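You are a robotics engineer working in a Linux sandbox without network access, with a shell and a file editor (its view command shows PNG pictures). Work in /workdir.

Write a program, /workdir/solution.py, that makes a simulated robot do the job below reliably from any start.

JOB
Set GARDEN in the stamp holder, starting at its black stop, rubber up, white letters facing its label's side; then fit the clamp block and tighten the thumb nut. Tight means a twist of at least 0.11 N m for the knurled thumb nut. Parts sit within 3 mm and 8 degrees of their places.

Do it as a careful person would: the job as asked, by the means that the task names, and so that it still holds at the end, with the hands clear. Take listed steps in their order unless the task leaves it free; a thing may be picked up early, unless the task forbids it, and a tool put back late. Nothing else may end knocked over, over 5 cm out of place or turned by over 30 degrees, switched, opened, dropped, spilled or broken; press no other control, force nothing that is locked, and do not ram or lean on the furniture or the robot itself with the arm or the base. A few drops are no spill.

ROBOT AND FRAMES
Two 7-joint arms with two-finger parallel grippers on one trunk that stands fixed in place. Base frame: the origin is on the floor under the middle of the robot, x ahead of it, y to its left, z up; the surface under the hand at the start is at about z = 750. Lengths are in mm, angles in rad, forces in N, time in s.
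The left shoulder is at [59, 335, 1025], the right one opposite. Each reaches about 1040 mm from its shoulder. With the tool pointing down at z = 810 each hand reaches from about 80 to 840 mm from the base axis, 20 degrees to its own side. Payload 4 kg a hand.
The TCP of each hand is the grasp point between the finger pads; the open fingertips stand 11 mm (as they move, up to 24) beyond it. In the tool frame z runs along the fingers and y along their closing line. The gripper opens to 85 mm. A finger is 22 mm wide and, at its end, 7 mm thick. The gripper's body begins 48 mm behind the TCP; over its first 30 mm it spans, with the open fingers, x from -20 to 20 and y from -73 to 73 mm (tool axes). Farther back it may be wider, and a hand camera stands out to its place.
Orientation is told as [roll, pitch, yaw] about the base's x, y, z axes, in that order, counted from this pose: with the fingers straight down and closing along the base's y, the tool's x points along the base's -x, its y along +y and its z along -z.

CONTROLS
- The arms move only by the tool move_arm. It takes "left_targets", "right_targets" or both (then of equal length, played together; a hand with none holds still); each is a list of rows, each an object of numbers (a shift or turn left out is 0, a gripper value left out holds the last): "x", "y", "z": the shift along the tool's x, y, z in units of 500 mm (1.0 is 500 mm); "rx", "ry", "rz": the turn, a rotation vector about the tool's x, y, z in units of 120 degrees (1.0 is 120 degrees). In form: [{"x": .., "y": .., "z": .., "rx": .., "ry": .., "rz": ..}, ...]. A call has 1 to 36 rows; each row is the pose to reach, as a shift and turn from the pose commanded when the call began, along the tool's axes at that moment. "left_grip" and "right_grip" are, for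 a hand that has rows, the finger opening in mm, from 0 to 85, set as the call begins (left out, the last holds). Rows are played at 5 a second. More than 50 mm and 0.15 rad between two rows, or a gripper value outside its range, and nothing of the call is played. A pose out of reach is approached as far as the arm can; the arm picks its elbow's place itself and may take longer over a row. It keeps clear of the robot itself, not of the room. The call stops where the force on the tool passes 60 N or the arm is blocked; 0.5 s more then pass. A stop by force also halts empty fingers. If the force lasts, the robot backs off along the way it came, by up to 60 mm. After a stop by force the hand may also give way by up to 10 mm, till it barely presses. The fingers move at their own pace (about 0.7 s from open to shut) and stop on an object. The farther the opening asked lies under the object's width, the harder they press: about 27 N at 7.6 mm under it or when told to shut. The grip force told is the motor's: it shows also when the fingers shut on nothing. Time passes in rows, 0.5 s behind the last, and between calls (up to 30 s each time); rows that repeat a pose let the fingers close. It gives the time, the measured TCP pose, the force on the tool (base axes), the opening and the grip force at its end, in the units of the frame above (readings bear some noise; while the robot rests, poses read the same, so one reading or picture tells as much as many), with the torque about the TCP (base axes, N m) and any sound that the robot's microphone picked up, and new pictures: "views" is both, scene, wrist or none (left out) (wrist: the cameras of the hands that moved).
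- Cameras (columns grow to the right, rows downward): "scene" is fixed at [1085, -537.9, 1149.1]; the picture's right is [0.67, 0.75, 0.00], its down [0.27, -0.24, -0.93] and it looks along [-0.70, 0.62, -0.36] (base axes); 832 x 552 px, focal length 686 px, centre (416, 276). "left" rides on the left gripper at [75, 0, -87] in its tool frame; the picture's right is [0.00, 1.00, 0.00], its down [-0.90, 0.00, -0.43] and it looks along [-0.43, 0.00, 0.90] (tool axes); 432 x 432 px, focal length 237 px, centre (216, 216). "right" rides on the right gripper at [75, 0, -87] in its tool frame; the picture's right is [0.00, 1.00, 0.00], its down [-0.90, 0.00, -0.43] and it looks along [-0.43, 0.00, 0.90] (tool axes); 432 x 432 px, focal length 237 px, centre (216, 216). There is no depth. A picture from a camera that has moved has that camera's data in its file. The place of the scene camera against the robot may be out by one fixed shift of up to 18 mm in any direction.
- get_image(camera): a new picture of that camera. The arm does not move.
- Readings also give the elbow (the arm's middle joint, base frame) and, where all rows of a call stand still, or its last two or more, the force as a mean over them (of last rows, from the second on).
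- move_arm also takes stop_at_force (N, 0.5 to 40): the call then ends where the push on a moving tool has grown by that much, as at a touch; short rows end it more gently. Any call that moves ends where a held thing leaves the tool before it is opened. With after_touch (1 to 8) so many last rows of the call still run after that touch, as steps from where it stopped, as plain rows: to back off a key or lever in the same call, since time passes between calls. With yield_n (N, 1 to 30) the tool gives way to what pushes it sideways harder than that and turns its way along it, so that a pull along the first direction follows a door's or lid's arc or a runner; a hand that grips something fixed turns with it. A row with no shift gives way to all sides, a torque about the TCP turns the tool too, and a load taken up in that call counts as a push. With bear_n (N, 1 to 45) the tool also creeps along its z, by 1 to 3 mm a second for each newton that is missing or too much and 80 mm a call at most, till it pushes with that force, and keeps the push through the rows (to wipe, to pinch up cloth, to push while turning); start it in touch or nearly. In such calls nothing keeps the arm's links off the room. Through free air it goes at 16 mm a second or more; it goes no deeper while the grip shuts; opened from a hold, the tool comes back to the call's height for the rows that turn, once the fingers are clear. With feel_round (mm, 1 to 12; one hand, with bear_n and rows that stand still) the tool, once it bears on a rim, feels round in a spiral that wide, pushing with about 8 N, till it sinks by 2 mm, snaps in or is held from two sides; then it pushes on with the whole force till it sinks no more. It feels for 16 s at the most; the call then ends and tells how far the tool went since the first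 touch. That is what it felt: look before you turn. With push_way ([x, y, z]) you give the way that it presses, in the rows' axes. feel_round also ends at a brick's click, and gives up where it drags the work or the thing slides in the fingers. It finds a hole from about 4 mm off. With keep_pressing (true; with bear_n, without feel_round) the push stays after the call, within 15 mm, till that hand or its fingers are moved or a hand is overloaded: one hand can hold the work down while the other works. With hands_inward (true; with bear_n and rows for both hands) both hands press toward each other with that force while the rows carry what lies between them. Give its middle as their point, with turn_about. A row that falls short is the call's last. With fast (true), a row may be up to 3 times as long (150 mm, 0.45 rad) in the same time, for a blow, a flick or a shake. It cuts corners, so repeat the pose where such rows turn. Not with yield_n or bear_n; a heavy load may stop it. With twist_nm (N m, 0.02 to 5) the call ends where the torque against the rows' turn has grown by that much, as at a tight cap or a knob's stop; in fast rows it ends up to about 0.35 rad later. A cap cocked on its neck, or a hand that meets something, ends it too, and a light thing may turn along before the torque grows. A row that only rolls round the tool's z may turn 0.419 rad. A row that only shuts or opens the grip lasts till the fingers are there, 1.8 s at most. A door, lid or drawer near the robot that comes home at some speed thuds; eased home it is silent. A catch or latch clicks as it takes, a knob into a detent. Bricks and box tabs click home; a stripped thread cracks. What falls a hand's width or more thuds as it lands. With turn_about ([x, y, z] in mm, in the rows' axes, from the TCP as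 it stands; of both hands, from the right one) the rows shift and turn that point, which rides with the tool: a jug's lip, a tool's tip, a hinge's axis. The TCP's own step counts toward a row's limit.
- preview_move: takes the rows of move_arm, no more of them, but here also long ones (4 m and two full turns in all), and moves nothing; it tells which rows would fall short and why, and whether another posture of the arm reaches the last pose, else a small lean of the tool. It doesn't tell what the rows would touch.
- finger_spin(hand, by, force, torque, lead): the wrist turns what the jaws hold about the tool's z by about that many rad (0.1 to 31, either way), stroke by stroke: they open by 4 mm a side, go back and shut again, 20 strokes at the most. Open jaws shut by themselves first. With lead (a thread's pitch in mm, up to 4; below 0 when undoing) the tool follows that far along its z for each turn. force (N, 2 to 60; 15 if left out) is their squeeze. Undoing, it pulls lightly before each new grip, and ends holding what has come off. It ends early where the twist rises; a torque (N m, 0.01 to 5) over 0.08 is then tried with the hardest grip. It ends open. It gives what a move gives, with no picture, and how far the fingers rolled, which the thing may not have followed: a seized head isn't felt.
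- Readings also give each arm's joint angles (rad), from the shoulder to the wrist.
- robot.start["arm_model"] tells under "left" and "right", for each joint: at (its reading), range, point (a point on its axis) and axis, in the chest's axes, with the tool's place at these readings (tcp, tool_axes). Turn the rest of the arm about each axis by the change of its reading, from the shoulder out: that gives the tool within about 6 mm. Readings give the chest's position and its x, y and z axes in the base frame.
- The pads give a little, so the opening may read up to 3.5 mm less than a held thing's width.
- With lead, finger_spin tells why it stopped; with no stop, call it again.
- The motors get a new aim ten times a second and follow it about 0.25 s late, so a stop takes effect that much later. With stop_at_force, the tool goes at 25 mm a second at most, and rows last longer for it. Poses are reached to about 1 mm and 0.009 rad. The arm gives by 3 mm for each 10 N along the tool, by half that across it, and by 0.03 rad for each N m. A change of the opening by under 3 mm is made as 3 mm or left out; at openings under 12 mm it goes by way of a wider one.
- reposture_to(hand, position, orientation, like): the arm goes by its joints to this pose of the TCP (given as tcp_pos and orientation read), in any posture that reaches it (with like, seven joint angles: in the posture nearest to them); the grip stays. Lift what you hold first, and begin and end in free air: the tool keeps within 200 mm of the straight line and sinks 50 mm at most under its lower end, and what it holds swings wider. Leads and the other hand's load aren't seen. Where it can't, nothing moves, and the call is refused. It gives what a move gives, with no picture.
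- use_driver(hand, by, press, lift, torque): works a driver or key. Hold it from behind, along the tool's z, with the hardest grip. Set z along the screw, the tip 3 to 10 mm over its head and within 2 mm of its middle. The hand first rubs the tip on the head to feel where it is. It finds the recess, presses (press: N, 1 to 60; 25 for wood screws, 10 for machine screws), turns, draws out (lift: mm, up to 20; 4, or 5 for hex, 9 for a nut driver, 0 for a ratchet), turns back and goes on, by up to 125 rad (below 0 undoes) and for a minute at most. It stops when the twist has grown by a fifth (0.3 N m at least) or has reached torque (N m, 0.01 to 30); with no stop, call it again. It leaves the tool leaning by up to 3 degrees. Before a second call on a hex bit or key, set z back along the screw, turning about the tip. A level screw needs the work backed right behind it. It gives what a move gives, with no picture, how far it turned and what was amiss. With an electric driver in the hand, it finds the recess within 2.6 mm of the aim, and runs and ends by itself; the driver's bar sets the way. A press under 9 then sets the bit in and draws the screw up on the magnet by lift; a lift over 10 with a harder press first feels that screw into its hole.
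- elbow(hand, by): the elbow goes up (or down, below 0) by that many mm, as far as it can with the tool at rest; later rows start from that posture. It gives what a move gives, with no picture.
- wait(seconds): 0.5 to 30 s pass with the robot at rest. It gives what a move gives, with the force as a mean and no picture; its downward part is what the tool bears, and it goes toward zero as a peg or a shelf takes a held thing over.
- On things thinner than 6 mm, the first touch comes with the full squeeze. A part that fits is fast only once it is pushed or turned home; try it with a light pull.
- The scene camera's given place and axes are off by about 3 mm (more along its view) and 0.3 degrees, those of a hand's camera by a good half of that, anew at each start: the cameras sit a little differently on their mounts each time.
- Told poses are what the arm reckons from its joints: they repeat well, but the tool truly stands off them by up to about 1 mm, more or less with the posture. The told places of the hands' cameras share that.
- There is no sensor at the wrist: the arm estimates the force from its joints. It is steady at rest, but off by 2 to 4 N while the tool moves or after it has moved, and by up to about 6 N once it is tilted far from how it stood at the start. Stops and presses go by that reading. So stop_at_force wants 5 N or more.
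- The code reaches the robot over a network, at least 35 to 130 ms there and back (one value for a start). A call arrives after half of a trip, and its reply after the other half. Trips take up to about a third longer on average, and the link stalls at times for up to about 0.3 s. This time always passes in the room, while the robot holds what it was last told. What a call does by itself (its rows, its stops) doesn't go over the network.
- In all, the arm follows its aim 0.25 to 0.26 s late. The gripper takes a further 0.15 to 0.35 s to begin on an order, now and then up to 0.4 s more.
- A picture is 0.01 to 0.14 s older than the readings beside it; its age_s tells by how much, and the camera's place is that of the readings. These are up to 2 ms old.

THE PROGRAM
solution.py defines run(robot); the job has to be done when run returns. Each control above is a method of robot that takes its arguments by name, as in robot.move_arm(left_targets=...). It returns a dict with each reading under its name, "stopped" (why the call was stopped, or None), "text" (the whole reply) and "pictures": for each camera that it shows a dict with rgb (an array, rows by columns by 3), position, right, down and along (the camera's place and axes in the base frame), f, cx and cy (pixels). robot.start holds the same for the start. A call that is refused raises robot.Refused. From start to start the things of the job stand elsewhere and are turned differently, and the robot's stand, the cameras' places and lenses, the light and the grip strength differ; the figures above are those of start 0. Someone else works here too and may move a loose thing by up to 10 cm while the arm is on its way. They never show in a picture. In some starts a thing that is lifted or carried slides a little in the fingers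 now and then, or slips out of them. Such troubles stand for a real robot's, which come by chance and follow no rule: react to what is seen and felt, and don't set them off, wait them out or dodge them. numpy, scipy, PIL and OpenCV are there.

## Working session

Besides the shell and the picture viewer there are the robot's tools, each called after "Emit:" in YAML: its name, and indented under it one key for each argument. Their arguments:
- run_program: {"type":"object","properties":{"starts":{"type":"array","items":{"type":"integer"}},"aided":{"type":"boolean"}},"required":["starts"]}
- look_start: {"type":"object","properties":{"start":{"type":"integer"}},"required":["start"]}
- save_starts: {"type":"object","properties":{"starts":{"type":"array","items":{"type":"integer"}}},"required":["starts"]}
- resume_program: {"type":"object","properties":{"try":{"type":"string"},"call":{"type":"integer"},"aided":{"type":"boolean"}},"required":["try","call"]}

Start 0 reads:
t: 0.0
left_tcp_pos: [432.5, 155.9, 1058.1]
left_orientation: [0.0, -0.004, 0.0]
left_wrist_force: [0.0, 0.0, 0.0]
left_ft_torque: [0.0, 0.0, 0.0]
left_width: 85.1
left_grip_force: 0.1
left_joint angles: [-0.272, 0.421, -1.054, 1.51, 0.37, 1.424, 2.342]
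left_elbow: [218.9, 383.0, 1410.9]
right_tcp_pos: [471.8, -269.9, 1066.9]
right_orientation: [-0.004, -0.002, 0.0]
right_wrist_force: [0.0, 0.0, 0.0]
right_ft_torque: [0.0, 0.0, 0.0]
right_width: 85.1
right_grip_force: 0.0
right_joint angles: [-0.651, 0.592, -1.386, 1.464, 0.585, 1.557, 2.435]
right_elbow: [236.0, -477.9, 1377.0]
chest position: [0.1, 0.0, 1024.8]
chest axes: [[1.0, -0.0002, 0.0], [0.0002, 1.0, 0.0], [0.0, 0.0, 1.0]]
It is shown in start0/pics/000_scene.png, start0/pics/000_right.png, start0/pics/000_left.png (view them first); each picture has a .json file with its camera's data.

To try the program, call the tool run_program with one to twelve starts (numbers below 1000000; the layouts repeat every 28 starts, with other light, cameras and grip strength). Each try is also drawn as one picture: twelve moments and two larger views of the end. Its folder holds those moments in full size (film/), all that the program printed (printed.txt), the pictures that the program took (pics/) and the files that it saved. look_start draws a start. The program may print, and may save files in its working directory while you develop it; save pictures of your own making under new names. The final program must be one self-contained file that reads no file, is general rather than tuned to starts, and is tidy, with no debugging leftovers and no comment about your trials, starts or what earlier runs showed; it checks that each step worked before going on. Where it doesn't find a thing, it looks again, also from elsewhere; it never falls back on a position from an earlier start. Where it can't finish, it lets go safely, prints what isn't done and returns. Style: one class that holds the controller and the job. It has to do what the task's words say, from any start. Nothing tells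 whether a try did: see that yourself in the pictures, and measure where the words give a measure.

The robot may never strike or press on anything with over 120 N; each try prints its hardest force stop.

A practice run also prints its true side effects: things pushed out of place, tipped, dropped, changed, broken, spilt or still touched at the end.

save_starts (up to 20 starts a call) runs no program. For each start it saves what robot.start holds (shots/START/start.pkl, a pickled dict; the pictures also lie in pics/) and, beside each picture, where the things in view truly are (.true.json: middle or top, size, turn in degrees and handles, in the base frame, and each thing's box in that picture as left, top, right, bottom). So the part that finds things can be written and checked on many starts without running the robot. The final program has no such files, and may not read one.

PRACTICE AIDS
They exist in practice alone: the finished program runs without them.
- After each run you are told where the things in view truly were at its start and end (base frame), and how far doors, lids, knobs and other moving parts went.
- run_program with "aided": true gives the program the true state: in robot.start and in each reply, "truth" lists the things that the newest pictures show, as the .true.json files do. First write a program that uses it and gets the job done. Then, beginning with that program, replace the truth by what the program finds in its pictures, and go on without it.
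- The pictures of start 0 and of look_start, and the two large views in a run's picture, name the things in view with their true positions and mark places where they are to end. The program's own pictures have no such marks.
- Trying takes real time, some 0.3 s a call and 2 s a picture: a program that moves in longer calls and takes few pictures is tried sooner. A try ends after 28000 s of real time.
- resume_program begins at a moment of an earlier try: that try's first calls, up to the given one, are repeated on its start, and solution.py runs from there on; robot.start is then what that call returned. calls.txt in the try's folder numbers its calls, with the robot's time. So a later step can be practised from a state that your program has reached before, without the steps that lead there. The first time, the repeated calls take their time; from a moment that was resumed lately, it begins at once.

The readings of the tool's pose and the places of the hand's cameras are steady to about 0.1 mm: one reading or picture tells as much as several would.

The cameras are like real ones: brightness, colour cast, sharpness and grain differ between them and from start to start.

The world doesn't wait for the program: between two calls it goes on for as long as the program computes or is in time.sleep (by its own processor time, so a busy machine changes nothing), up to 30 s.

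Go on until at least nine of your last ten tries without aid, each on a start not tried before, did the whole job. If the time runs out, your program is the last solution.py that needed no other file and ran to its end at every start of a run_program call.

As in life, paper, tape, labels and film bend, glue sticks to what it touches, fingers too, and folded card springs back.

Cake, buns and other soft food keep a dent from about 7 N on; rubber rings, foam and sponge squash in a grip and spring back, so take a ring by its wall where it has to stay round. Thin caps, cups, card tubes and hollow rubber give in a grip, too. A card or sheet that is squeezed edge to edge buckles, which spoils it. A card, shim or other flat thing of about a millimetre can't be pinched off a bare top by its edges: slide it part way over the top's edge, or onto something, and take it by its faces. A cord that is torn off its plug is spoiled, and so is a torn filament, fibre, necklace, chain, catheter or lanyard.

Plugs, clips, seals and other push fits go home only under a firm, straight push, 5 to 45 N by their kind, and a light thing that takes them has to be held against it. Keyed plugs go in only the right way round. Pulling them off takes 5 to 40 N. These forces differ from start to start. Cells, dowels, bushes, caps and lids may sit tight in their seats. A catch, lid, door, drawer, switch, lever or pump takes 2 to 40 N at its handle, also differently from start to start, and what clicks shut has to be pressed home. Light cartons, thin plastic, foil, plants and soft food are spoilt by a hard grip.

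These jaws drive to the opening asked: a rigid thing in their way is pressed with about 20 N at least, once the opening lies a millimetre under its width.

```bash
cd /workdir; ls -laR . | head -50; cat start0/pics/*.json; nproc; free -g; python3 -c "import cv2, scipy, numpy; print(cv2.__version__, scipy.__version__, numpy.__version__)"
```

```text
.:
total 16
drwxr-xr-x  4 agent agent 4096 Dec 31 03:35 .
drwxr-xr-x 22 root  root  4096 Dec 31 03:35 ..
drwxr-xr-x  2 agent agent 4096 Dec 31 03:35 pics
drwxr-xr-x  3 agent agent 4096 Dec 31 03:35 start0

./pics:
total 8
drwxr-xr-x 2 agent agent 4096 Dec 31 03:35 .
drwxr-xr-x 4 agent agent 4096 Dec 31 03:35 ..

./start0:
total 12
drwxr-xr-x 3 agent agent 4096 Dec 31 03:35 .
drwxr-xr-x 4 agent agent 4096 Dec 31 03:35 ..
drwxr-xr-x 2 agent agent 4096 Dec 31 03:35 pics

./start0/pics:
total 1204
drwxr-xr-x 2 agent agent   4096 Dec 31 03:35 .
drwxr-xr-x 3 agent agent   4096 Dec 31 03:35 ..
-rw-r--r-- 1 agent agent    195 Jan  1  1970 000_left.json
-rw-r--r-- 1 agent agent 265313 Jan  1  1970 000_left.png
-rw-r--r-- 1 agent agent    195 Jan  1  1970 000_right.json
-rw-r--r-- 1 agent agent 277131 Jan  1  1970 000_right.png
-rw-r--r-- 1 agent agent    196 Jan  1  1970 000_scene.json
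-rw-r--r-- 1 agent agent 664445 Jan  1  1970 000_scene.png
{"position": [357.9, 155.9, 1145.0], "right": [0.0021, 1.0, -0.0007], "down": [0.9017, -0.0016, 0.4324], "along": [0.4324, -0.0015, -0.9017], "f": 237.1, "cx": 216.0, "cy": 216.0, "age_s": 0.018}{"position": [396.8, -269.5, 1153.8], "right": [0.003, 1.0, -0.0049], "down": [0.9028, -0.0005, 0.4301], "along": [0.4301, -0.0057, -0.9028], "f": 237.1, "cx": 216.0, "cy": 216.0, "age_s": 0.043}{"position": [1085.0, -537.9, 1149.1], "right": [0.6654, 0.7464, 0.0], "down": [0.2717, -0.2423, -0.9314], "along": [-0.6952, 0.6198, -0.364], "f": 686.3, "cx": 416.0, "cy": 276.0, "age_s": 0.085}2
               total        used        free      shared  buff/cache   available
Mem:               3           0           3           0           0           3
Swap:              0           0           0
4.12.0 1.16.1 2.3.5
```

View /workdir/start0/pics/000_scene.png

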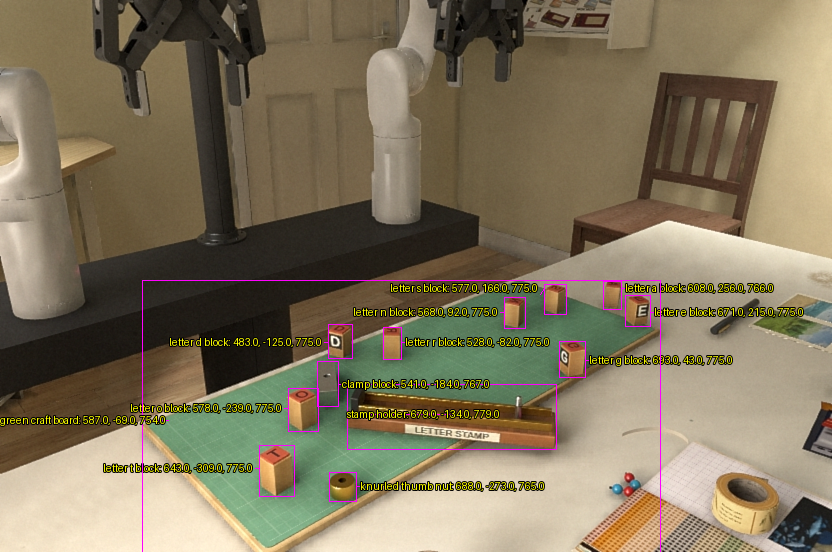

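View /workdir/start0/pics/000_right.png

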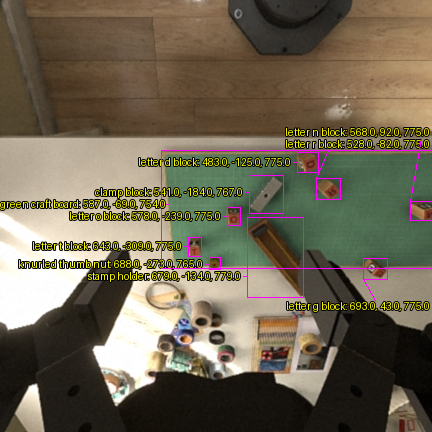

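View /workdir/start0/pics/000_left.png

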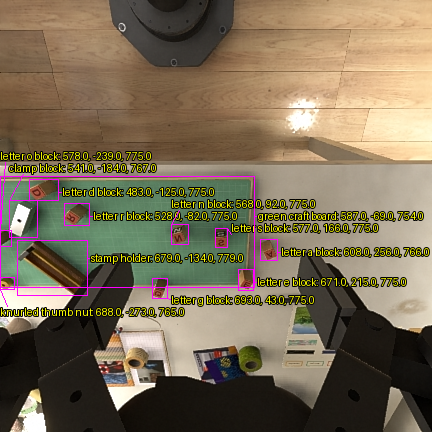

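Emit:
save_starts:
  starts: [0,1,2,3,4,5,6,7,8,9,10,11,12,13,14,15,16,17,18,19]

```text
shots/0: start.pkl, pics/000_scene.true.json, pics/000_right.true.json, pics/000_left.true.json
shots/1: start.pkl, pics/000_scene.true.json, pics/000_right.true.json, pics/000_left.true.json
shots/2: start.pkl, pics/000_scene.true.json, pics/000_right.true.json, pics/000_left.true.json
shots/3: start.pkl, pics/000_scene.true.json, pics/000_right.true.json, pics/000_left.true.json
shots/4: start.pkl, pics/000_scene.true.json, pics/000_right.true.json, pics/000_left.true.json
shots/5: start.pkl, pics/000_scene.true.json, pics/000_right.true.json, pics/000_left.true.json
shots/6: start.pkl, pics/000_scene.true.json, pics/000_right.true.json, pics/000_left.true.json
shots/7: start.pkl, pics/000_scene.true.json, pics/000_right.true.json, pics/000_left.true.json
shots/8: start.pkl, pics/000_scene.true.json, pics/000_right.true.json, pics/000_left.true.json
shots/9: start.pkl, pics/000_scene.true.json, pics/000_right.true.json, pics/000_left.true.json
shots/10: start.pkl, pics/000_scene.true.json, pics/000_right.true.json, pics/000_left.true.json
shots/11: start.pkl, pics/000_scene.true.json, pics/000_right.true.json, pics/000_left.true.json
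shots/12: start.pkl, pics/000_scene.true.json, pics/000_right.true.json, pics/000_left.true.json
shots/13: start.pkl, pics/000_scene.true.json, pics/000_right.true.json, pics/000_left.true.json
shots/14: start.pkl, pics/000_scene.true.json, pics/000_right.true.json, pics/000_left.true.json
shots/15: start.pkl, pics/000_scene.true.json, pics/000_right.true.json, pics/000_left.true.json
shots/16: start.pkl, pics/000_scene.true.json, pics/000_right.true.json, pics/000_left.true.json
shots/17: start.pkl, pics/000_scene.true.json, pics/000_right.true.json, pics/000_left.true.json
shots/18: start.pkl, pics/000_scene.true.json, pics/000_right.true.json, pics/000_left.true.json
shots/19: start.pkl, pics/000_scene.true.json, pics/000_right.true.json, pics/000_left.true.json
```

Emit:
look_start:
  start: 1

```text
t: 0.0
left_tcp_pos: [454.0, 298.9, 1108.6]
left_orientation: [-0.002, 0.0, 0.0]
left_wrist_force: [0.0, 0.0, 0.0]
left_ft_torque: [0.0, 0.0, 0.0]
left_width: 85.1
left_grip_force: 0.1
left_joint angles: [-0.71, 0.393, -1.178, 1.414, 0.36, 1.569, 2.702]
left_elbow: [171.9, 438.2, 1415.8]
right_tcp_pos: [456.3, -57.5, 1010.7]
right_orientation: [0.0, 0.0, -0.002]
right_wrist_force: [0.0, 0.0, 0.0]
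right_ft_torque: [0.0, 0.0, 0.0]
right_width: 85.1
right_grip_force: 0.2
right_joint angles: [0.374, 0.466, -0.358, 1.398, 0.164, 1.306, 2.402]
right_elbow: [236.2, -267.0, 1402.0]
chest position: [-0.1, 0.1, 1024.8]
chest axes: [[1.0, -0.0002, 0.0], [0.0002, 1.0, 0.0], [0.0, 0.0, 1.0]]
pictures: runs/002_start1/pics/000_scene.png, runs/002_start1/pics/000_right.png, runs/002_start1/pics/000_left.png
```

```bash
cd /workdir; ls . runs shots shots/0 shots/0/pics; cat shots/0/pics/000_scene.true.json; echo; python3 -c "
import pickle
d=pickle.load(open('shots/0/start.pkl','rb'))
for k,v in d.items():
    if k=='pictures':
        for c,p in v.items(): print(c,{a:(b if a!='rgb' else b.shape) for a,b in p.items()})
    else: print(k,':',v)
"
```

```text
.:
pics
runs
shots
start0

runs:
002_start1

shots:
0
1
10
11
12
13
14
15
16
17
18
19
2
3
4
5
6
7
8
9

shots/0:
pics
start.pkl

shots/0/pics:
000_left.json
000_left.png
000_left.true.json
000_right.json
000_right.png
000_right.true.json
000_scene.json
000_scene.png
000_scene.true.json
{"time_s": 0.0, "things": [{"name": "stamp holder", "centre": [679.0, -134.0, 779.0], "size": [200.0, 44.0, 40.0], "yaw": 38.0, "tilt": 0, "foot_top_z": [759.0, 799.0], "box": [347, 384, 556, 449]}, {"name": "letter g block", "centre": [693.0, 43.0, 775.0], "size": [20.0, 20.0, 33.0], "yaw": -22.0, "tilt": 0, "foot_top_z": [759.0, 792.0], "box": [559, 341, 585, 377]}, {"name": "letter a block", "centre": [608.0, 256.0, 766.0], "size": [20.0, 20.0, 33.0], "yaw": 118.0, "tilt": 0, "foot_top_z": [750.0, 783.0], "box": [603, 281, 621, 309]}, {"name": "letter r block", "centre": [528.0, -82.0, 775.0], "size": [20.0, 20.0, 33.0], "yaw": 137.0, "tilt": 0, "foot_top_z": [759.0, 792.0], "box": [383, 327, 401, 359]}, {"name": "letter d block", "centre":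 [483.0, -125.0, 775.0], "size": [20.0, 20.0, 33.0], "yaw": 22.0, "tilt": 0, "foot_top_z": [759.0, 792.0], "box": [328, 324, 352, 358]}, {"name": "letter e block", "centre": [671.0, 215.0, 775.0], "size": [20.0, 20.0, 33.0], "yaw": 66.0, "tilt": 0, "foot_top_z": [759.0, 792.0], "box": [625, 295, 650, 326]}, {"name": "letter n block", "centre": [568.0, 92.0, 775.0], "size": [20.0, 20.0, 33.0], "yaw": -73.0, "tilt": 0, "foot_top_z": [759.0, 792.0], "box": [504, 297, 525, 328]}, {"name": "clamp block", "centre": [541.0, -184.0, 767.0], "size": [64.0, 20.0, 17.0], "yaw": -33.0, "tilt": 0, "foot_top_z": [759.0, 776.0], "box": [317, 361, 338, 406]}, {"name": "knurled thumb nut", "centre": [688.0, -273.0, 765.0], "size": [22.0, 22.0, 13.0], "yaw": -167.0, "tilt": 0, "foot_top_z": [759.0, 772.0], "box": [329, 472, 356, 501]}, {"name": "letter o block", "centre": [578.0, -239.0, 775.0], "size": [20.0, 20.0, 33.0], "yaw": -86.0, "tilt": 0, "foot_top_z": [759.0, 792.0], "box": [288, 388, 318, 431]}, {"name": "letter s block", "centre": [577.0, 166.0, 775.0], "size": [20.0, 20.0, 33.0], "yaw": -86.0, "tilt": 0, "foot_top_z": [759.0, 792.0], "box": [544, 284, 566, 314]}, {"name": "letter t block", "centre": [643.0, -309.0, 775.0], "size": [20.0, 20.0, 33.0], "yaw": -83.0, "tilt": 0, "foot_top_z": [759.0, 792.0], "box": [259, 445, 294, 496]}, {"name": "green craft board", "centre": [587.0, -69.0, 754.0], "size": [580.0, 235.0, 9.0], "yaw": -90.0, "tilt": 0, "foot_top_z": [750.0, 759.0], "box": [142, 280, 660, 552]}]}
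stopped : None
text : t: 0.0
left_tcp_pos: [432.5, 155.9, 1058.1]
left_orientation: [0.0, -0.004, 0.0]
left_wrist_force: [0.0, 0.0, 0.0]
left_ft_torque: [0.0, 0.0, 0.0]
left_width: 85.1
left_grip_force: 0.1
left_joint angles: [-0.272, 0.421, -1.054, 1.51, 0.37, 1.424, 2.342]
left_elbow: [218.9, 383.0, 1410.9]
right_tcp_pos: [471.8, -269.9, 1066.9]
right_orientation: [-0.004, -0.002, 0.0]
right_wrist_force: [0.0, 0.0, 0.0]
right_ft_torque: [0.0, 0.0, 0.0]
right_width: 85.1
right_grip_force: 0.0
right_joint angles: [-0.651, 0.592, -1.386, 1.464, 0.585, 1.557, 2.435]
right_elbow: [236.0, -477.9, 1377.0]
chest position: [0.1, 0.0, 1024.8]
chest axes: [[1.0, -0.0002, 0.0], [0.0002, 1.0, 0.0], [0.0, 0.0, 1.0]]
t : 0.0
left_tcp_pos : [432.5, 155.9, 1058.1]
left_orientation : [0.0, -0.004, 0.0]
left_wrist_force : [0.0, 0.0, 0.0]
left_ft_torque : [0.0, 0.0, 0.0]
left_width : 85.1
left_grip_force : 0.1
left_joint angles : [-0.272, 0.421, -1.054, 1.51, 0.37, 1.424, 2.342]
left_elbow : [218.9, 383.0, 1410.9]
right_tcp_pos : [471.8, -269.9, 1066.9]
right_orientation : [-0.004, -0.002, 0.0]
right_wrist_force : [0.0, 0.0, 0.0]
right_ft_torque : [0.0, 0.0, 0.0]
right_width : 85.1
right_grip_force : 0.0
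right_joint angles : [-0.651, 0.592, -1.386, 1.464, 0.585, 1.557, 2.435]
right_elbow : [236.0, -477.9, 1377.0]
chest position : [0.1, 0.0, 1024.8]
chest axes : [[1.0, -0.0002, 0.0], [0.0002, 1.0, 0.0], [0.0, 0.0, 1.0]]
scene {'position': array([1085. , -537.9, 1149.1]), 'right': array([0.6654, 0.7464, 0.    ]), 'down': array([ 0.2717, -0.2423, -0.9314]), 'along': array([-0.6952,  0.6198, -0.364 ]), 'f': 686.3, 'cx': 416.0, 'cy': 276.0, 'age_s': 0.085, 'rgb': (552, 832, 3)}
right {'position': array([ 396.8, -269.5, 1153.8]), 'right': array([ 0.003 ,  1.    , -0.0049]), 'down': array([ 9.028e-01, -5.000e-04,  4.301e-01]), 'along': array([ 0.4301, -0.0057, -0.9028]), 'f': 237.1, 'cx': 216.0, 'cy': 216.0, 'age_s': 0.043, 'rgb': (432, 432, 3)}
left {'position': array([ 357.9,  155.9, 1145. ]), 'right': array([ 2.1e-03,  1.0e+00, -7.0e-04]), 'down': array([ 0.9017, -0.0016,  0.4324]), 'along': array([ 0.4324, -0.0015, -0.9017]), 'f': 237.1, 'cx': 216.0, 'cy': 216.0, 'age_s': 0.018, 'rgb': (432, 432, 3)}
arm_model : {'left': {'at': [-0.2721, 0.42132, -1.05435, 1.50901, 0.37036, 1.42332, 2.34258], 'range': [[-3.05433, 3.05433], [-2.19911, 2.19911], [-3.05433, 3.05433], [0.03491, 2.53073], [-3.05433, 3.05433], [-2.04204, 2.04204], [-3.05433, 3.05433]], 'point': [[60.0, 330.0, -128.4], [58.6, 335.2, 0.0], [139.7, 364.4, 192.0], [218.6, 383.2, 386.2], [358.5, 231.2, 358.2], [431.6, 156.0, 342.9], [432.0, 156.0, 175.4]], 'axis': [[0.0, 0.0, -1.0], [-0.2688, 0.9632, 0.0], [0.3939, 0.1099, 0.9126], [0.6316, 0.6889, -0.3556], [0.6909, -0.7083, -0.1452], [0.7161, 0.698, 0.0028], [0.0032, 0.0007, -1.0]], 'slides': [False, False, False, False, False, False, False], 'tcp': [432.4, 156.1, 33.4], 'tool_axes': [[-1.0, -0.0008, -0.0032], [-0.0008, 1.0, 0.0007], [0.0032, 0.0007, -1.0]]}, 'right':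 {'at': [-0.65048, 0.59219, -1.38509, 1.46485, 0.58381, 1.55753, 2.43421], 'range': [[-3.05433, 3.05433], [-2.19911, 2.19911], [-3.05433, 3.05433], [0.03491, 2.53073], [-3.05433, 3.05433], [-2.04204, 2.04204], [-3.05433, 3.05433]], 'point': [[60.0, -330.0, -128.4], [56.7, -334.3, 0.0], [146.3, -410.5, 174.6], [236.4, -477.5, 352.6], [391.3, -338.0, 353.0], [471.7, -269.0, 351.5], [471.8, -269.4, 184.0]], 'axis': [[0.0, 0.0, 1.0], [0.6056, 0.7958, 0.0], [-0.4442, 0.338, -0.8297], [-0.5372, 0.6407, 0.5486], [-0.76, -0.6498, 0.0148], [-0.6499, 0.76, -0.0031], [-0.0009, 0.0033, 1.0]], 'slides': [False, False, False, False, False, False, False], 'tcp': [471.9, -269.9, 42.0], 'tool_axes': [[-1.0, 0.0, -0.0009], [0.0, 1.0, -0.0033], [0.0009, -0.0033, -1.0]]}}
```

View /workdir/runs/002_start1/pics/000_scene.png

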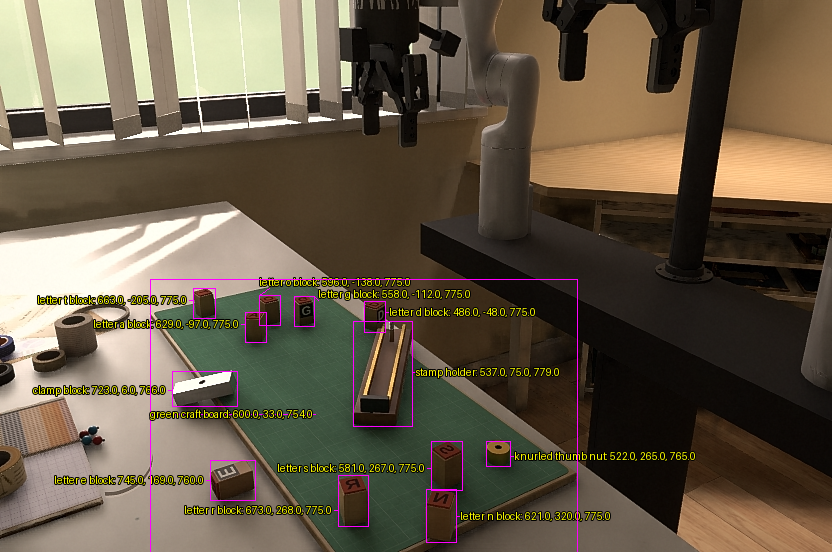

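Emit:
save_starts:
  starts: [20,21,22,23,24,25,26,27,28,29,30,31,32,33,34,35,36,37,38,39]

```text
shots/20: start.pkl, pics/000_scene.true.json, pics/000_right.true.json, pics/000_left.true.json
shots/21: start.pkl, pics/000_scene.true.json, pics/000_right.true.json, pics/000_left.true.json
shots/22: start.pkl, pics/000_scene.true.json, pics/000_right.true.json, pics/000_left.true.json
shots/23: start.pkl, pics/000_scene.true.json, pics/000_right.true.json, pics/000_left.true.json
shots/24: start.pkl, pics/000_scene.true.json, pics/000_right.true.json, pics/000_left.true.json
shots/25: start.pkl, pics/000_scene.true.json, pics/000_right.true.json, pics/000_left.true.json
shots/26: start.pkl, pics/000_scene.true.json, pics/000_right.true.json, pics/000_left.true.json
shots/27: start.pkl, pics/000_scene.true.json, pics/000_right.true.json, pics/000_left.true.json
shots/28: start.pkl, pics/000_scene.true.json, pics/000_right.true.json, pics/000_left.true.json
shots/29: start.pkl, pics/000_scene.true.json, pics/000_right.true.json, pics/000_left.true.json
shots/30: start.pkl, pics/000_scene.true.json, pics/000_right.true.json, pics/000_left.true.json
shots/31: start.pkl, pics/000_scene.true.json, pics/000_right.true.json, pics/000_left.true.json
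shots/32: start.pkl, pics/000_scene.true.json, pics/000_right.true.json, pics/000_left.true.json
shots/33: start.pkl, pics/000_scene.true.json, pics/000_right.true.json, pics/000_left.true.json
shots/34: start.pkl, pics/000_scene.true.json, pics/000_right.true.json, pics/000_left.true.json
shots/35: start.pkl, pics/000_scene.true.json, pics/000_right.true.json, pics/000_left.true.json
shots/36: start.pkl, pics/000_scene.true.json, pics/000_right.true.json, pics/000_left.true.json
shots/37: start.pkl, pics/000_scene.true.json, pics/000_right.true.json, pics/000_left.true.json
shots/38: start.pkl, pics/000_scene.true.json, pics/000_right.true.json, pics/000_left.true.json
shots/39: start.pkl, pics/000_scene.true.json, pics/000_right.true.json, pics/000_left.true.json
```

```bash
cd /workdir; cat > tab.py <<'E'
import json,pickle,sys
for s in range(int(sys.argv[1]),int(sys.argv[2])):
    T={}
    for c in ['scene','left','right']:
        for t in json.load(open(f'shots/{s}/pics/000_{c}.true.json'))['things']:
            T[t['name']]=t
    d=pickle.load(open(f'shots/{s}/start.pkl','rb'))
    print('==',s,'cam',d['pictures']['scene']['position'],d['pictures']['scene']['f'],d['pictures']['left']['f'],d['pictures']['left']['rgb'].shape,'L',d['left_tcp_pos'],'R',d['right_tcp_pos'],'chest',d['chest position'])
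    for n,t in sorted(T.items()):
        ex={k:v for k,v in t.items() if k not in('name','centre','size','yaw','tilt','foot_top_z','box')}
        print('   ',n.replace('letter ','').replace(' block',''),[int(x) for x in t['centre']],[int(x) for x in t['size']],t['yaw'],t['tilt'],t['foot_top_z'],ex or '')
E
python3 tab.py 0 12
```

```text
== 0 cam [1085.  -537.9 1149.1] 686.3 237.1 (432, 432, 3) L [432.5, 155.9, 1058.1] R [471.8, -269.9, 1066.9] chest [0.1, 0.0, 1024.8]
    clamp [541, -184, 767] [64, 20, 17] -33.0 0 [759.0, 776.0] 
    green craft board [587, -69, 754] [580, 235, 9] -90.0 0 [750.0, 759.0] 
    knurled thumb nut [688, -273, 765] [22, 22, 13] -167.0 0 [759.0, 772.0] 
    a [608, 256, 766] [20, 20, 33] 118.0 0 [750.0, 783.0] 
    d [483, -125, 775] [20, 20, 33] 22.0 0 [759.0, 792.0] 
    e [671, 215, 775] [20, 20, 33] 66.0 0 [759.0, 792.0] 
    g [693, 43, 775] [20, 20, 33] -22.0 0 [759.0, 792.0] 
    n [568, 92, 775] [20, 20, 33] -73.0 0 [759.0, 792.0] 
    o [578, -239, 775] [20, 20, 33] -86.0 0 [759.0, 792.0] 
    r [528, -82, 775] [20, 20, 33] 137.0 0 [759.0, 792.0] 
    s [577, 166, 775] [20, 20, 33] -86.0 0 [759.0, 792.0] 
    t [643, -309, 775] [20, 20, 33] -83.0 0 [759.0, 792.0] 
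    stamp holder [679, -134, 779] [200, 44, 40] 38.0 0 [759.0, 799.0] 
== 1 cam [ 887.5  711.1 1169.5] 718.5 237.1 (432, 432, 3) L [454.0, 298.9, 1108.6] R [456.3, -57.5, 1010.7] chest [-0.1, 0.1, 1024.8]
    clamp [723, 6, 766] [64, 20, 17] 152.0 15 [750.0, 783.0] 
    green craft board [600, 33, 754] [580, 235, 9] -88.0 0 [750.0, 759.0] 
    knurled thumb nut [522, 265, 765] [22, 22, 13] 24.0 0 [759.0, 772.0] 
    a [629, -97, 775] [20, 20, 33] -35.0 0 [759.0, 792.0] 
    d [486, -48, 775] [20, 20, 33] -153.0 0 [759.0, 792.0] 
    e [745, 169, 760] [20, 20, 33] -89.0 90 [750.0, 770.0] 
    g [558, -112, 775] [20, 20, 33] 178.0 0 [759.0, 792.0] 
    n [621, 320, 775] [20, 20, 33] -46.0 0 [759.0, 792.0] 
    o [596, -138, 775] [20, 20, 33] -84.0 0 [759.0, 792.0] 
    r [673, 268, 775] [20, 20, 33] -13.0 0 [759.0, 792.0] 
    s [581, 267, 775] [20, 20, 33] -84.0 0 [759.0, 792.0] 
    t [663, -205, 775] [20, 20, 33] -81.0 0 [759.0, 792.0] 
    stamp holder [537, 75, 779] [200, 44, 40] -125.0 0 [759.0, 799.0] 
== 2 cam [ 976.3 -483.1 1213.8] 758.3 237.1 (432, 432, 3) L [411.2, 205.4, 1107.5] R [449.5, -94.6, 1099.5] chest [-0.0, -0.1, 1024.8]
    clamp [516, 203, 767] [64, 20, 17] -109.0 0 [759.0, 776.0] 
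    green craft board [590, 136, 754] [580, 235, 9] -90.0 0 [750.0, 759.0] 
    knurled thumb nut [494, 13, 765] [22, 22, 13] -64.0 0 [759.0, 772.0] 
    a [566, 239, 775] [20, 20, 33] 88.0 0 [759.0, 792.0] 
    d [539, -135, 775] [20, 20, 33] 68.0 0 [759.0, 792.0] 
    e [695, 193, 775] [20, 20, 33] 99.0 0 [759.0, 792.0] 
    g [486, -111, 775] [20, 20, 33] 111.0 0 [759.0, 792.0] 
    n [664, 237, 775] [20, 20, 33] 61.0 0 [759.0, 792.0] 
    o [580, -34, 775] [20, 20, 33] -86.0 0 [759.0, 792.0] 
    r [533, 394, 775] [20, 20, 33] -54.0 0 [759.0, 792.0] 
    s [581, 371, 775] [20, 20, 33] -86.0 0 [759.0, 792.0] 
    t [645, -104, 775] [20, 20, 33] -83.0 0 [759.0, 792.0] 
    stamp holder [624, 99, 779] [200, 44, 40] -175.0 0 [759.0, 799.0] 
== 3 cam [ 985.3 -527.1 1219.9] 715.3 237.1 (432, 432, 3) L [503.5, 203.5, 1029.7] R [437.4, -141.2, 1062.2] chest [0.0, 0.2, 1024.8]
    black journal pen [747, 394, 755] [10, 10, 132] -88.0 90 [750.0, 761.0] 
    clamp [565, 183, 767] [64, 20, 17] 3.0 0 [759.0, 776.0] Traceback (most recent call last):
  File "/workdir/tab.py", line 11, in <module>
    print('   ',n.replace('letter ','').replace(' block',''),[int(x) for x in t['centre']],[int(x) for x in t['size']],t['yaw'],t['tilt'],t['foot_top_z'],ex or '')
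                                                                                                            ~^^^^^^^^
KeyError: 'size'
```

```bash
cd /workdir; cat > tab.py <<'E'
import json,pickle,sys
for s in range(int(sys.argv[1]),int(sys.argv[2])):
    T={}
    for c in ['scene','left','right']:
        for t in json.load(open(f'shots/{s}/pics/000_{c}.true.json'))['things']:
            T[t['name']]=t
    d=pickle.load(open(f'shots/{s}/start.pkl','rb'))
    print('==',s,'cam',d['pictures']['scene']['position'].round().astype(int),d['pictures']['scene']['f'],d['pictures']['left']['f'],'L',[int(x) for x in d['left_tcp_pos']],'R',[int(x) for x in d['right_tcp_pos']])
    o=[]
    for n,t in sorted(T.items()):
        nm=n.replace('letter ','').replace(' block','').replace('green craft ','').replace('knurled thumb ','').replace('stamp ','')
        if 'size' not in t: o.append(nm+str({k:v for k,v in t.items() if k not in('name','box')})); continue
        o.append(f"{nm}({int(t['centre'][0])},{int(t['centre'][1])},{int(t['centre'][2])};{int(t['yaw'])}"+(f" TILT{t['tilt']}" if t['tilt'] else '')+")")
    print('   ',' '.join(o))
E
python3 tab.py 0 40
```

```text
== 0 cam [1085 -538 1149] 686.3 237.1 L [432, 155, 1058] R [471, -269, 1066]
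    clamp(541,-184,767;-33) board(587,-69,754;-90) nut(688,-273,765;-167) a(608,256,766;118) d(483,-125,775;22) e(671,215,775;66) g(693,43,775;-22) n(568,92,775;-73) o(578,-239,775;-86) r(528,-82,775;137) s(577,166,775;-86) t(643,-309,775;-83) holder(679,-134,779;38)
== 1 cam [ 888  711 1170] 718.5 237.1 L [454, 298, 1108] R [456, -57, 1010]
    clamp(723,6,766;152 TILT15) board(600,33,754;-88) nut(522,265,765;24) a(629,-97,775;-35) d(486,-48,775;-153) e(745,169,760;-89 TILT90) g(558,-112,775;178) n(621,320,775;-46) o(596,-138,775;-84) r(673,268,775;-13) s(581,267,775;-84) t(663,-205,775;-81) holder(537,75,779;-125)
== 2 cam [ 976 -483 1214] 758.3 237.1 L [411, 205, 1107] R [449, -94, 1099]
    clamp(516,203,767;-109) board(590,136,754;-90) nut(494,13,765;-64) a(566,239,775;88) d(539,-135,775;68) e(695,193,775;99) g(486,-111,775;111) n(664,237,775;61) o(580,-34,775;-86) r(533,394,775;-54) s(581,371,775;-86) t(645,-104,775;-83) holder(624,99,779;-175)
== 3 cam [ 985 -527 1220] 715.3 237.1 L [503, 203, 1029] R [437, -141, 1062]
    black journal pen(747,394,755;-88 TILT90) clamp(565,183,767;3) curl of backing paper{'centre': [816.0, 62.0, 753.0], 'corners': [[845.0, 72.0, 750.0], [837.0, 76.0, 756.0], [797.0, 35.0, 750.0], [797.0, 35.0, 756.0]], 'top_z': 756.0, 'own_corners': [[845.0, 72.0, 750.0], [797.0, 35.0, 750.0], [797.0, 35.0, 756.0], [845.0, 72.0, 756.0]], 'lies_open': 0.77} board(597,25,754;-90) nut(534,-171,765;159) a(703,273,775;172) d(715,-183,775;51) e(603,136,775;110) g(572,9,775;-47) n(670,149,775;-157) o(588,-145,775;-86) r(748,98,760;-93 TILT90) s(586,260,775;-86) t(653,-215,775;-83) pen cap(749,340,756;-88 TILT90) holder(701,-49,779;-17)
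== 4 cam [ 232 -752 1221] 758.3 237.1 L [518, 161, 1032] R [484, -246, 1064]
    black journal pen(747,344,755;-88 TILT90) clamp(625,53,767;-148) curl of backing paper{'centre': [816.0, 12.0, 753.0], 'corners': [[845.0, 22.0, 750.0], [837.0, 26.0, 756.0], [797.0, -15.0, 750.0], [797.0, -15.0, 756.0]], 'top_z': 756.0, 'own_corners': [[845.0, 22.0, 750.0], [797.0, -15.0, 750.0], [797.0, -15.0, 756.0], [845.0, 22.0, 756.0]], 'lies_open': 0.77} board(600,-40,754;-90) nut(495,-48,765;112) a(633,223,775;-179) d(524,-242,775;-54) e(690,219,775;-98) g(707,-299,775;-164) n(590,-72,775;16) o(590,-210,775;-86) r(715,43,775;27) s(590,195,775;-86) t(655,-280,775;-83) pen cap(749,290,756;-88 TILT90) holder(665,-108,779;92)
== 5 cam [ 786  713 1072] 698.9 237.1 L [488, 239, 1069] R [520, -155, 1009]
    clamp(511,-133,767;-19) double-sided tape roll(788,-338,754;177 TILT1) board(601,3,754;-89) nut(537,155,765;73) a(563,85,775;179) d(587,-29,775;124) e(691,254,775;103) g(494,-272,775;-104) n(741,-32,760;13 TILT90) o(593,-167,775;-85) r(516,-179,775;-104) s(588,238,775;-85) t(659,-236,775;-82) pen cap(749,340,756;-88 TILT90) holder(651,7,779;-89) wide script tape roll(825,-251,770;-121)
== 6 cam [ 990  334 1062] 722.2 237.1 L [540, 56, 1102] R [443, -313, 1099]
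    clamp(503,-131,767;44) board(600,-90,754;-90) nut(515,-391,761;-2 TILT26) a(710,-155,775;160) d(510,-191,775;-13) e(664,-225,775;-114) g(703,-97,775;-57) n(604,-37,775;100) o(590,-260,775;-86) r(493,-295,775;-106) s(590,145,775;-86) t(655,-330,775;-83) pen cap(749,240,756;-88 TILT90) holder(650,-87,779;-90)
== 7 cam [1125 -417 1109] 758.3 237.1 L [456, 295, 1073] R [506, -196, 1049]
    clamp(708,245,767;1) double-sided tape roll(788,-338,754;177 TILT1) board(600,10,754;-90) nut(499,-25,765;127) a(634,286,775;0) d(529,-149,775;-93) e(546,19,775;-105) g(536,57,775;12) n(719,323,760;-119 TILT90) o(590,-160,775;-86) r(713,42,775;-166) s(590,245,775;-86) t(655,-230,775;-83) pen cap(749,340,756;-88 TILT90) holder(648,25,779;88) wide script tape roll(825,-251,770;-121)
== 8 cam [1201  139 1240] 758.3 237.1 L [539, 66, 1091] R [490, -405, 1056]
    clamp(459,-203,760;-90 TILT90) double-sided tape roll(788,-438,754;177 TILT1) board(605,-92,754;-91) nut(668,-401,760;-172 TILT90) a(698,56,775;113) d(524,-142,775;24) e(497,-54,775;-99) g(528,-380,775;-85) n(571,-134,775;-156) o(593,-262,775;-87) r(551,-293,775;-174) s(598,143,775;-87) t(657,-333,775;-84) pen cap(749,240,756;-88 TILT90) holder(707,-108,779;175) wide script tape roll(825,-351,770;-121)
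== 9 cam [ 714 -740 1060] 758.3 237.1 L [435, 326, 1081] R [436, -144, 1106]
    clamp(668,-13,767;-105) nut(588,184,765;91) a(759,348,775;160) d(585,-220,775;-141) e(568,144,775;-8) g(564,-91,775;64) n(735,43,775;-98) o(640,-110,775;-86) r(687,-78,775;-74) s(640,295,775;-86) t(705,-180,775;-83) holder(751,171,779;-100)
== 10 cam [1241 -174 1076] 745.0 237.1 L [505, 199, 1053] R [441, -129, 1060]
    clamp(543,-100,767;124) board(642,14,754;-92) nut(528,-192,765;93) a(560,207,775;-161) d(672,-108,775;-23) e(564,72,775;-66) g(724,-124,775;-30) n(752,165,775;1) o(627,-156,775;-88) r(748,-31,775;17) s(639,249,775;-88) t(689,-228,775;-85) pen cap(799,340,756;-88 TILT90) holder(662,19,779;-83)
== 11 cam [1164  495 1214] 757.8 237.1 L [461, 288, 1040] R [446, -109, 1053]
    clamp(753,-109,767;-87) board(650,60,754;-90) nut(548,151,765;-55) a(580,293,775;96) d(694,-73,775;113) e(641,46,775;-106) g(570,-134,775;-168) n(763,15,775;-69) o(640,-110,775;-86) r(537,22,775;71) s(640,295,775;-86) t(705,-180,775;-83) holder(746,217,779;166)
== 12 cam [1110 -661 1062] 758.3 237.1 L [450, 90, 1028] R [500, -480, 1020]
    clamp(639,73,767;-178) double-sided tape roll(788,-438,754;177 TILT1) board(599,-132,754;-88) nut(608,-358,765;-73) a(715,-128,775;156) d(473,-277,766;-56) e(589,-97,775;150) g(576,-184,775;-157) n(596,-21,775;106) o(596,-303,775;-84) r(528,55,775;144) s(580,102,775;-84) t(664,-370,775;-81) pen cap(749,240,756;-88 TILT90) holder(649,-127,779;-88) wide script tape roll(825,-351,770;-121)
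== 13 cam [ 995 -690 1157] 699.6 237.1 L [446, 110, 1040] R [468, -275, 1026]
    clamp(482,-162,767;-103) double-sided tape roll(738,-438,754;177 TILT1) board(550,-90,754;-90) nut(603,-368,765;-104) a(652,96,775;-133) d(695,-294,760;-86 TILT90) e(469,124,775;-138) g(488,-377,775;136) n(596,135,775;-92) o(540,-260,775;-86) r(481,-55,775;-34) s(540,145,775;-86) t(605,-330,775;-83) pen cap(699,240,756;-88 TILT90) holder(628,-89,779;57) wide script tape roll(775,-351,770;-121)
== 14 cam [ 930  801 1063] 730.4 237.1 L [523, 350, 1032] R [531, -114, 1012]
    clamp(717,350,765;58 TILT15) double-sided tape roll(788,-238,754;177 TILT1) board(590,95,754;-90) nut(611,13,765;-36) a(686,218,775;-179) d(741,-101,760;-172 TILT90) e(581,134,775;79) g(478,45,775;-87) n(493,307,775;-23) o(581,-75,775;-86) r(518,248,775;69) s(579,330,775;-86) t(646,-144,775;-83) pen cap(749,440,756;-88 TILT90) holder(672,25,779;-86) wide script tape roll(825,-151,770;-121)
== 15 cam [1188 -458 1048] 749.9 237.1 L [431, 159, 1075] R [490, -234, 1062]
    clamp(718,186,767;-71) board(691,34,754;-90) nut(644,-248,765;-154) a(686,66,775;150) d(585,-177,775;27) e(836,25,760;9 TILT90) g(719,-172,775;-175) n(637,63,775;-121) o(680,-136,775;-86) r(732,37,775;65) s(682,269,775;-86) t(744,-207,775;-83) holder(721,-62,779;173)
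== 16 cam [1122 -266 1211] 690.2 237.1 L [517, 354, 1003] R [434, -152, 1059]
    black journal pen(747,444,755;-88 TILT90) clamp(719,-36,765;65 TILT19) board(596,61,754;-91) nut(480,29,765;-165) a(572,206,775;-126) d(526,-9,775;125) e(703,283,775;56) g(754,219,760;-150 TILT90) n(622,114,775;-102) o(582,-109,775;-87) r(629,186,775;49) s(591,296,775;-87) t(645,-180,775;-84) meadow sticker photo(816,473,751;-90) pen cap(749,390,756;-88 TILT90) holder(620,53,779;8)
== 17 cam [1197 -297 1228] 711.4 237.1 L [488, 236, 1062] R [411, -204, 1085]
    black journal pen(747,394,755;-88 TILT90) clamp(725,-204,766;58 TILT17) board(600,10,754;-90) nut(586,-236,765;-13) a(512,80,775;-25) d(538,-278,775;-110) e(643,-99,775;-65) g(751,-136,760;-88 TILT90) n(598,97,775;123) o(590,-160,775;-86) r(500,-86,775;-144) s(590,245,775;-86) t(655,-230,775;-83) pen cap(749,340,756;-88 TILT90) holder(712,114,779;-53)
== 18 cam [1010  588 1112] 758.3 237.1 L [488, 238, 1064] R [492, -230, 1063]
    black journal pen(747,394,755;-88 TILT90) clamp(504,261,767;-180) double-sided tape roll(788,-338,754;177 TILT1) board(600,57,754;-91) nut(558,0,765;28) a(600,-42,775;-99) d(489,-198,775;109) e(556,297,775;-89) g(482,-146,775;25) n(545,140,775;-50) o(587,-113,775;-87) r(704,27,775;9) s(593,292,775;-87) t(652,-183,775;-84) pen cap(749,340,756;-88 TILT90) holder(625,85,779;88)
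== 19 cam [1237 -209 1200] 758.3 237.1 L [421, 184, 1066] R [409, -210, 1080]
    black journal pen(697,344,755;-88 TILT90) clamp(488,135,767;-117) board(550,-40,754;-90) nut(444,49,765;127) a(661,154,775;-103) d(529,-348,760;170 TILT90) e(435,129,775;-37) g(441,-175,775;73) n(547,121,775;-1) o(540,-210,775;-86) r(544,232,775;-25) s(540,195,775;-86) t(605,-280,775;-83) pen cap(699,290,756;-88 TILT90) holder(637,-37,779;50)
== 20 cam [1255 -302 1239] 758.3 237.1 L [447, 104, 1049] R [471, -270, 1023]
    clamp(542,-372,767;41) double-sided tape roll(788,-438,754;177 TILT1) board(594,-100,754;-92) nut(574,-16,765;172) a(601,85,775;107) d(631,-382,775;72) e(664,220,760;1 TILT90) g(591,-221,775;-8) n(538,163,775;11) o(579,-269,775;-88) r(489,63,775;-68) s(591,136,775;-88) t(642,-341,775;-85) pen cap(749,240,756;-88 TILT90) holder(699,-130,779;-56) wide script tape roll(825,-351,770;-121)
== 21 cam [ 679 -719 1115] 727.2 237.1 L [494, 226, 1047] R [477, -259, 1087]
    black journal pen(747,344,755;-88 TILT90) clamp(504,-43,767;-34) board(603,-34,754;-90) nut(472,-243,760;91 TILT90) a(717,143,775;130) d(507,-177,775;52) e(706,-156,775;171) g(608,19,775;59) n(554,96,775;-109) o(592,-204,775;-86) r(508,13,775;10) s(595,201,775;-86) t(656,-275,775;-83) pen cap(749,290,756;-88 TILT90) holder(684,-22,779;86)
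== 22 cam [1136 -438 1202] 690.3 237.1 L [458, 291, 1078] R [521, -152, 1019]
    clamp(640,-32,767;-110) double-sided tape roll(838,-288,754;177 TILT1) board(651,62,754;-90) nut(540,190,765;94) a(541,1,775;-97) d(554,-157,775;-54) e(717,337,775;-79) g(660,-251,760;157 TILT90) n(677,241,775;42) o(641,-109,775;-86) r(681,-92,775;87) s(640,296,775;-86) t(707,-178,775;-83) holder(648,100,779;-13) wide script tape roll(875,-201,770;-121)
== 23 cam [ 150 -771 1199] 728.1 237.1 L [423, 178, 1100] R [510, -185, 1012]
    bead page marker{'centre': [792.0, -71.0, 755.0], 'moves': 'turns', 'axis': [-0.51, -0.86, 0.0], 'pivot': [799.0, -75.0, 755.0], 'now': 0.4, 'shut_open': [-100.0, 100.0]} clamp(457,-308,767;-3) board(546,-43,754;-88) nut(662,-10,765;-5) a(636,246,775;86) d(598,-351,760;15 TILT90) e(638,203,775;67) g(534,-59,775;77) n(445,178,775;-98) o(542,-213,775;-84) r(486,21,775;76) s(527,191,775;-84) t(610,-281,775;-81) holder(619,133,779;179) wide script tape roll(775,-301,770;-121)
== 24 cam [1279  -29 1053] 758.3 237.1 L [421, 343, 1066] R [452, -83, 1047]
    clamp(490,138,767;179) board(594,145,754;-91) nut(541,347,765;-13) a(493,353,775;154) d(567,-122,775;13) e(552,258,775;99) g(559,66,775;-20) n(482,272,775;116) o(583,-24,775;-87) r(489,228,775;-72) s(586,380,775;-87) t(647,-95,775;-84) holder(685,142,779;-170)
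== 25 cam [1060  464 1244] 758.3 237.1 L [453, 75, 1068] R [447, -307, 1085]
    clamp(553,-306,767;-132) board(647,-40,754;-91) nut(639,-274,765;123) a(533,-119,775;77) d(616,-356,760;-177 TILT90) e(725,87,775;-138) g(744,-165,775;-134) n(575,160,775;31) o(634,-209,775;-87) r(582,-26,775;170) s(642,195,775;-87) t(697,-281,775;-84) holder(726,-8,779;17)
== 26 cam [1156  232 1222] 742.4 237.1 L [445, 113, 1098] R [470, -272, 1063]
    clamp(660,155,767;159) board(600,-40,754;-90) nut(508,194,765;6) a(702,48,775;-38) d(591,-313,775;72) e(507,38,775;-142) g(549,-215,775;37) n(507,-90,775;20) o(590,-210,775;-86) r(639,-145,775;55) s(590,195,775;-86) t(655,-280,775;-83) holder(731,-117,776;93 TILT14)
== 27 cam [ 138 -576 1098] 743.7 237.1 L [474, 355, 1083] R [373, -40, 1099]
    black journal pen(747,444,755;-88 TILT90) clamp(724,-60,765;1 TILT13) board(593,41,754;-88) nut(507,78,765;-113) a(675,297,775;91) d(585,32,775;31) e(549,316,775;53) g(537,-205,775;-111) n(490,178,775;88) o(588,-129,775;-84) r(499,3,775;-70) s(575,276,775;-84) pen cap(749,390,756;-88 TILT90) holder(697,160,779;56)
== 28 cam [ 226  720 1179] 758.3 237.1 L [499, 212, 1032] R [493, -228, 1039]
    black journal pen(747,344,755;-88 TILT90) clamp(541,-184,767;-33) board(587,-69,754;-90) nut(688,-273,765;-167) a(608,256,766;118) d(483,-125,775;22) e(671,215,775;66) g(693,43,775;-22) n(568,92,775;-73) o(578,-239,775;-86) r(528,-82,775;137) s(577,166,775;-86) t(643,-309,775;-83) pen cap(749,290,756;-88 TILT90) holder(679,-134,779;38) wide script tape roll(825,-301,770;-121)
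== 29 cam [ 400  806 1209] 757.1 237.1 L [517, 354, 1055] R [521, -153, 1026]
    black journal pen(747,444,755;-88 TILT90) clamp(723,6,766;152 TILT15) board(600,33,754;-88) nut(522,265,765;24) a(629,-97,775;-35) d(486,-48,775;-153) e(745,169,760;-89 TILT90) g(558,-112,775;178) n(621,320,775;-46) o(596,-138,775;-84) r(673,268,775;-13) s(581,267,775;-84) t(663,-205,775;-81) pen cap(749,390,756;-88 TILT90) holder(537,75,779;-125) wide script tape roll(825,-201,770;-121)
== 30 cam [ 994  714 1166] 758.3 237.1 L [488, 351, 1005] R [433, -154, 1083]
    black journal pen(747,494,755;-88 TILT90) clamp(516,203,767;-109) board(590,136,754;-90) nut(494,13,765;-64) a(566,239,775;88) d(539,-135,775;68) e(695,193,775;99) g(486,-111,775;111) n(664,237,775;61) o(580,-34,775;-86) r(533,394,775;-54) s(581,371,775;-86) t(645,-104,775;-83) meadow sticker photo(816,523,751;-90) pen cap(749,440,756;-88 TILT90) holder(624,99,779;-175)
== 31 cam [1220  890 1250] 758.3 237.1 L [493, 229, 1060] R [507, -194, 1018]
    clamp(565,183,767;3) double-sided tape roll(788,-338,754;177 TILT1) board(597,25,754;-90) nut(534,-171,765;159) a(703,273,775;172) d(715,-183,775;51) e(603,136,775;110) g(572,9,775;-47) n(670,149,775;-157) o(588,-145,775;-86) r(748,98,760;-93 TILT90) s(586,260,775;-86) t(653,-215,775;-83) pen cap(749,340,756;-88 TILT90) holder(701,-49,779;-17) wide script tape roll(825,-251,770;-121)
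== 32 cam [ 947 -647 1244] 692.8 237.1 L [530, 118, 1028] R [488, -238, 1010]
    clamp(625,53,767;-148) curl of backing paper{'centre': [816.0, 12.0, 753.0], 'corners': [[845.0, 22.0, 750.0], [837.0, 26.0, 756.0], [797.0, -15.0, 750.0], [797.0, -15.0, 756.0]], 'top_z': 756.0, 'own_corners': [[845.0, 22.0, 750.0], [797.0, -15.0, 750.0], [797.0, -15.0, 756.0], [845.0, 22.0, 756.0]], 'lies_open': 0.77} board(600,-40,754;-90) nut(495,-48,765;112) a(633,223,775;-179) d(524,-242,775;-54) e(690,219,775;-98) g(707,-299,775;-164) n(590,-72,775;16) o(590,-210,775;-86) r(715,43,775;27) s(590,195,775;-86) t(655,-280,775;-83) pen cap(749,290,756;-88 TILT90) holder(665,-108,779;92) wide script tape roll(825,-301,770;-121)
== 33 cam [1202  238 1249] 758.3 237.1 L [496, 222, 1031] R [525, -139, 1011]
    black journal pen(747,394,755;-88 TILT90) clamp(511,-133,767;-19) board(601,3,754;-89) nut(537,155,765;73) a(563,85,775;179) d(587,-29,775;124) e(691,254,775;103) g(494,-272,775;-104) n(741,-32,760;13 TILT90) o(593,-167,775;-85) r(516,-179,775;-104) s(588,238,775;-85) t(659,-236,775;-82) pen cap(749,340,756;-88 TILT90) holder(651,7,779;-89) wide script tape roll(825,-251,770;-121)
== 34 cam [1114  220 1083] 749.2 237.1 L [534, 97, 1018] R [455, -297, 1040]
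    black journal pen(747,294,755;-88 TILT90) clamp(503,-131,767;44) curl of backing paper{'centre': [816.0, -38.0, 753.0], 'corners': [[845.0, -28.0, 750.0], [837.0, -24.0, 756.0], [797.0, -65.0, 750.0], [797.0, -65.0, 756.0]], 'top_z': 756.0, 'own_corners': [[845.0, -28.0, 750.0], [797.0, -65.0, 750.0], [797.0, -65.0, 756.0], [845.0, -28.0, 756.0]], 'lies_open': 0.77} board(600,-90,754;-90) nut(515,-391,761;-2 TILT26) a(710,-155,775;160) d(510,-191,775;-13) e(664,-225,775;-114) g(703,-97,775;-57) n(604,-37,775;100) o(590,-260,775;-86) r(493,-295,775;-106) s(590,145,775;-86) t(655,-330,775;-83) pen cap(749,240,756;-88 TILT90) holder(650,-87,779;-90)
== 35 cam [1263 -166 1051] 758.3 237.1 L [486, 241, 1029] R [511, -182, 1036]
    black journal pen(747,394,755;-88 TILT90) clamp(708,245,767;1) board(600,10,754;-90) nut(499,-25,765;127) a(634,286,775;0) d(529,-149,775;-93) e(546,19,775;-105) g(536,57,775;12) n(719,323,760;-119 TILT90) o(590,-160,775;-86) r(713,42,775;-166) s(590,245,775;-86) t(655,-230,775;-83) pen cap(749,340,756;-88 TILT90) holder(648,25,779;88) wide script tape roll(825,-251,770;-121)
== 36 cam [ 994  442 1227] 758.3 237.1 L [523, 145, 999] R [474, -265, 1050]
    black journal pen(747,294,755;-88 TILT90) clamp(459,-203,760;-90 TILT90) board(605,-92,754;-91) nut(668,-401,760;-172 TILT90) a(698,56,775;113) d(524,-142,775;24) e(497,-54,775;-99) g(528,-380,775;-85) n(571,-134,775;-156) o(593,-262,775;-87) r(551,-293,775;-174) s(598,143,775;-87) t(657,-333,775;-84) meadow sticker photo(816,323,751;-90) pen cap(749,240,756;-88 TILT90) holder(707,-108,779;175)
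== 37 cam [1277 -322 1072] 758.3 237.1 L [514, 340, 1010] R [522, -148, 1007]
    black journal pen(797,444,755;-88 TILT90) clamp(668,-13,767;-105) board(650,60,754;-90) nut(588,184,765;91) a(759,348,775;160) d(585,-220,775;-141) e(568,144,775;-8) g(564,-91,775;64) n(735,43,775;-98) o(640,-110,775;-86) r(687,-78,775;-74) s(640,295,775;-86) t(705,-180,775;-83) pen cap(799,390,756;-88 TILT90) holder(751,171,779;-100) wide script tape roll(875,-201,770;-121)
== 38 cam [ 234  662 1119] 758.3 237.1 L [409, 207, 1104] R [437, -139, 1049]
    clamp(543,-100,767;124) board(642,14,754;-92) nut(528,-192,765;93) a(560,207,775;-161) d(672,-108,775;-23) e(564,72,775;-66) g(724,-124,775;-30) n(752,165,775;1) o(627,-156,775;-88) r(748,-31,775;17) s(639,249,775;-88) t(689,-228,775;-85) holder(662,19,779;-83)
== 39 cam [1234 -305 1061] 714.8 237.1 L [456, 295, 1044] R [452, -77, 1099]
    clamp(753,-109,767;-87) board(650,60,754;-90) nut(548,151,765;-55) a(580,293,775;96) d(694,-73,775;113) e(641,46,775;-106) g(570,-134,775;-168) n(763,15,775;-69) o(640,-110,775;-86) r(537,22,775;71) s(640,295,775;-86) t(705,-180,775;-83) holder(746,217,779;166)
```

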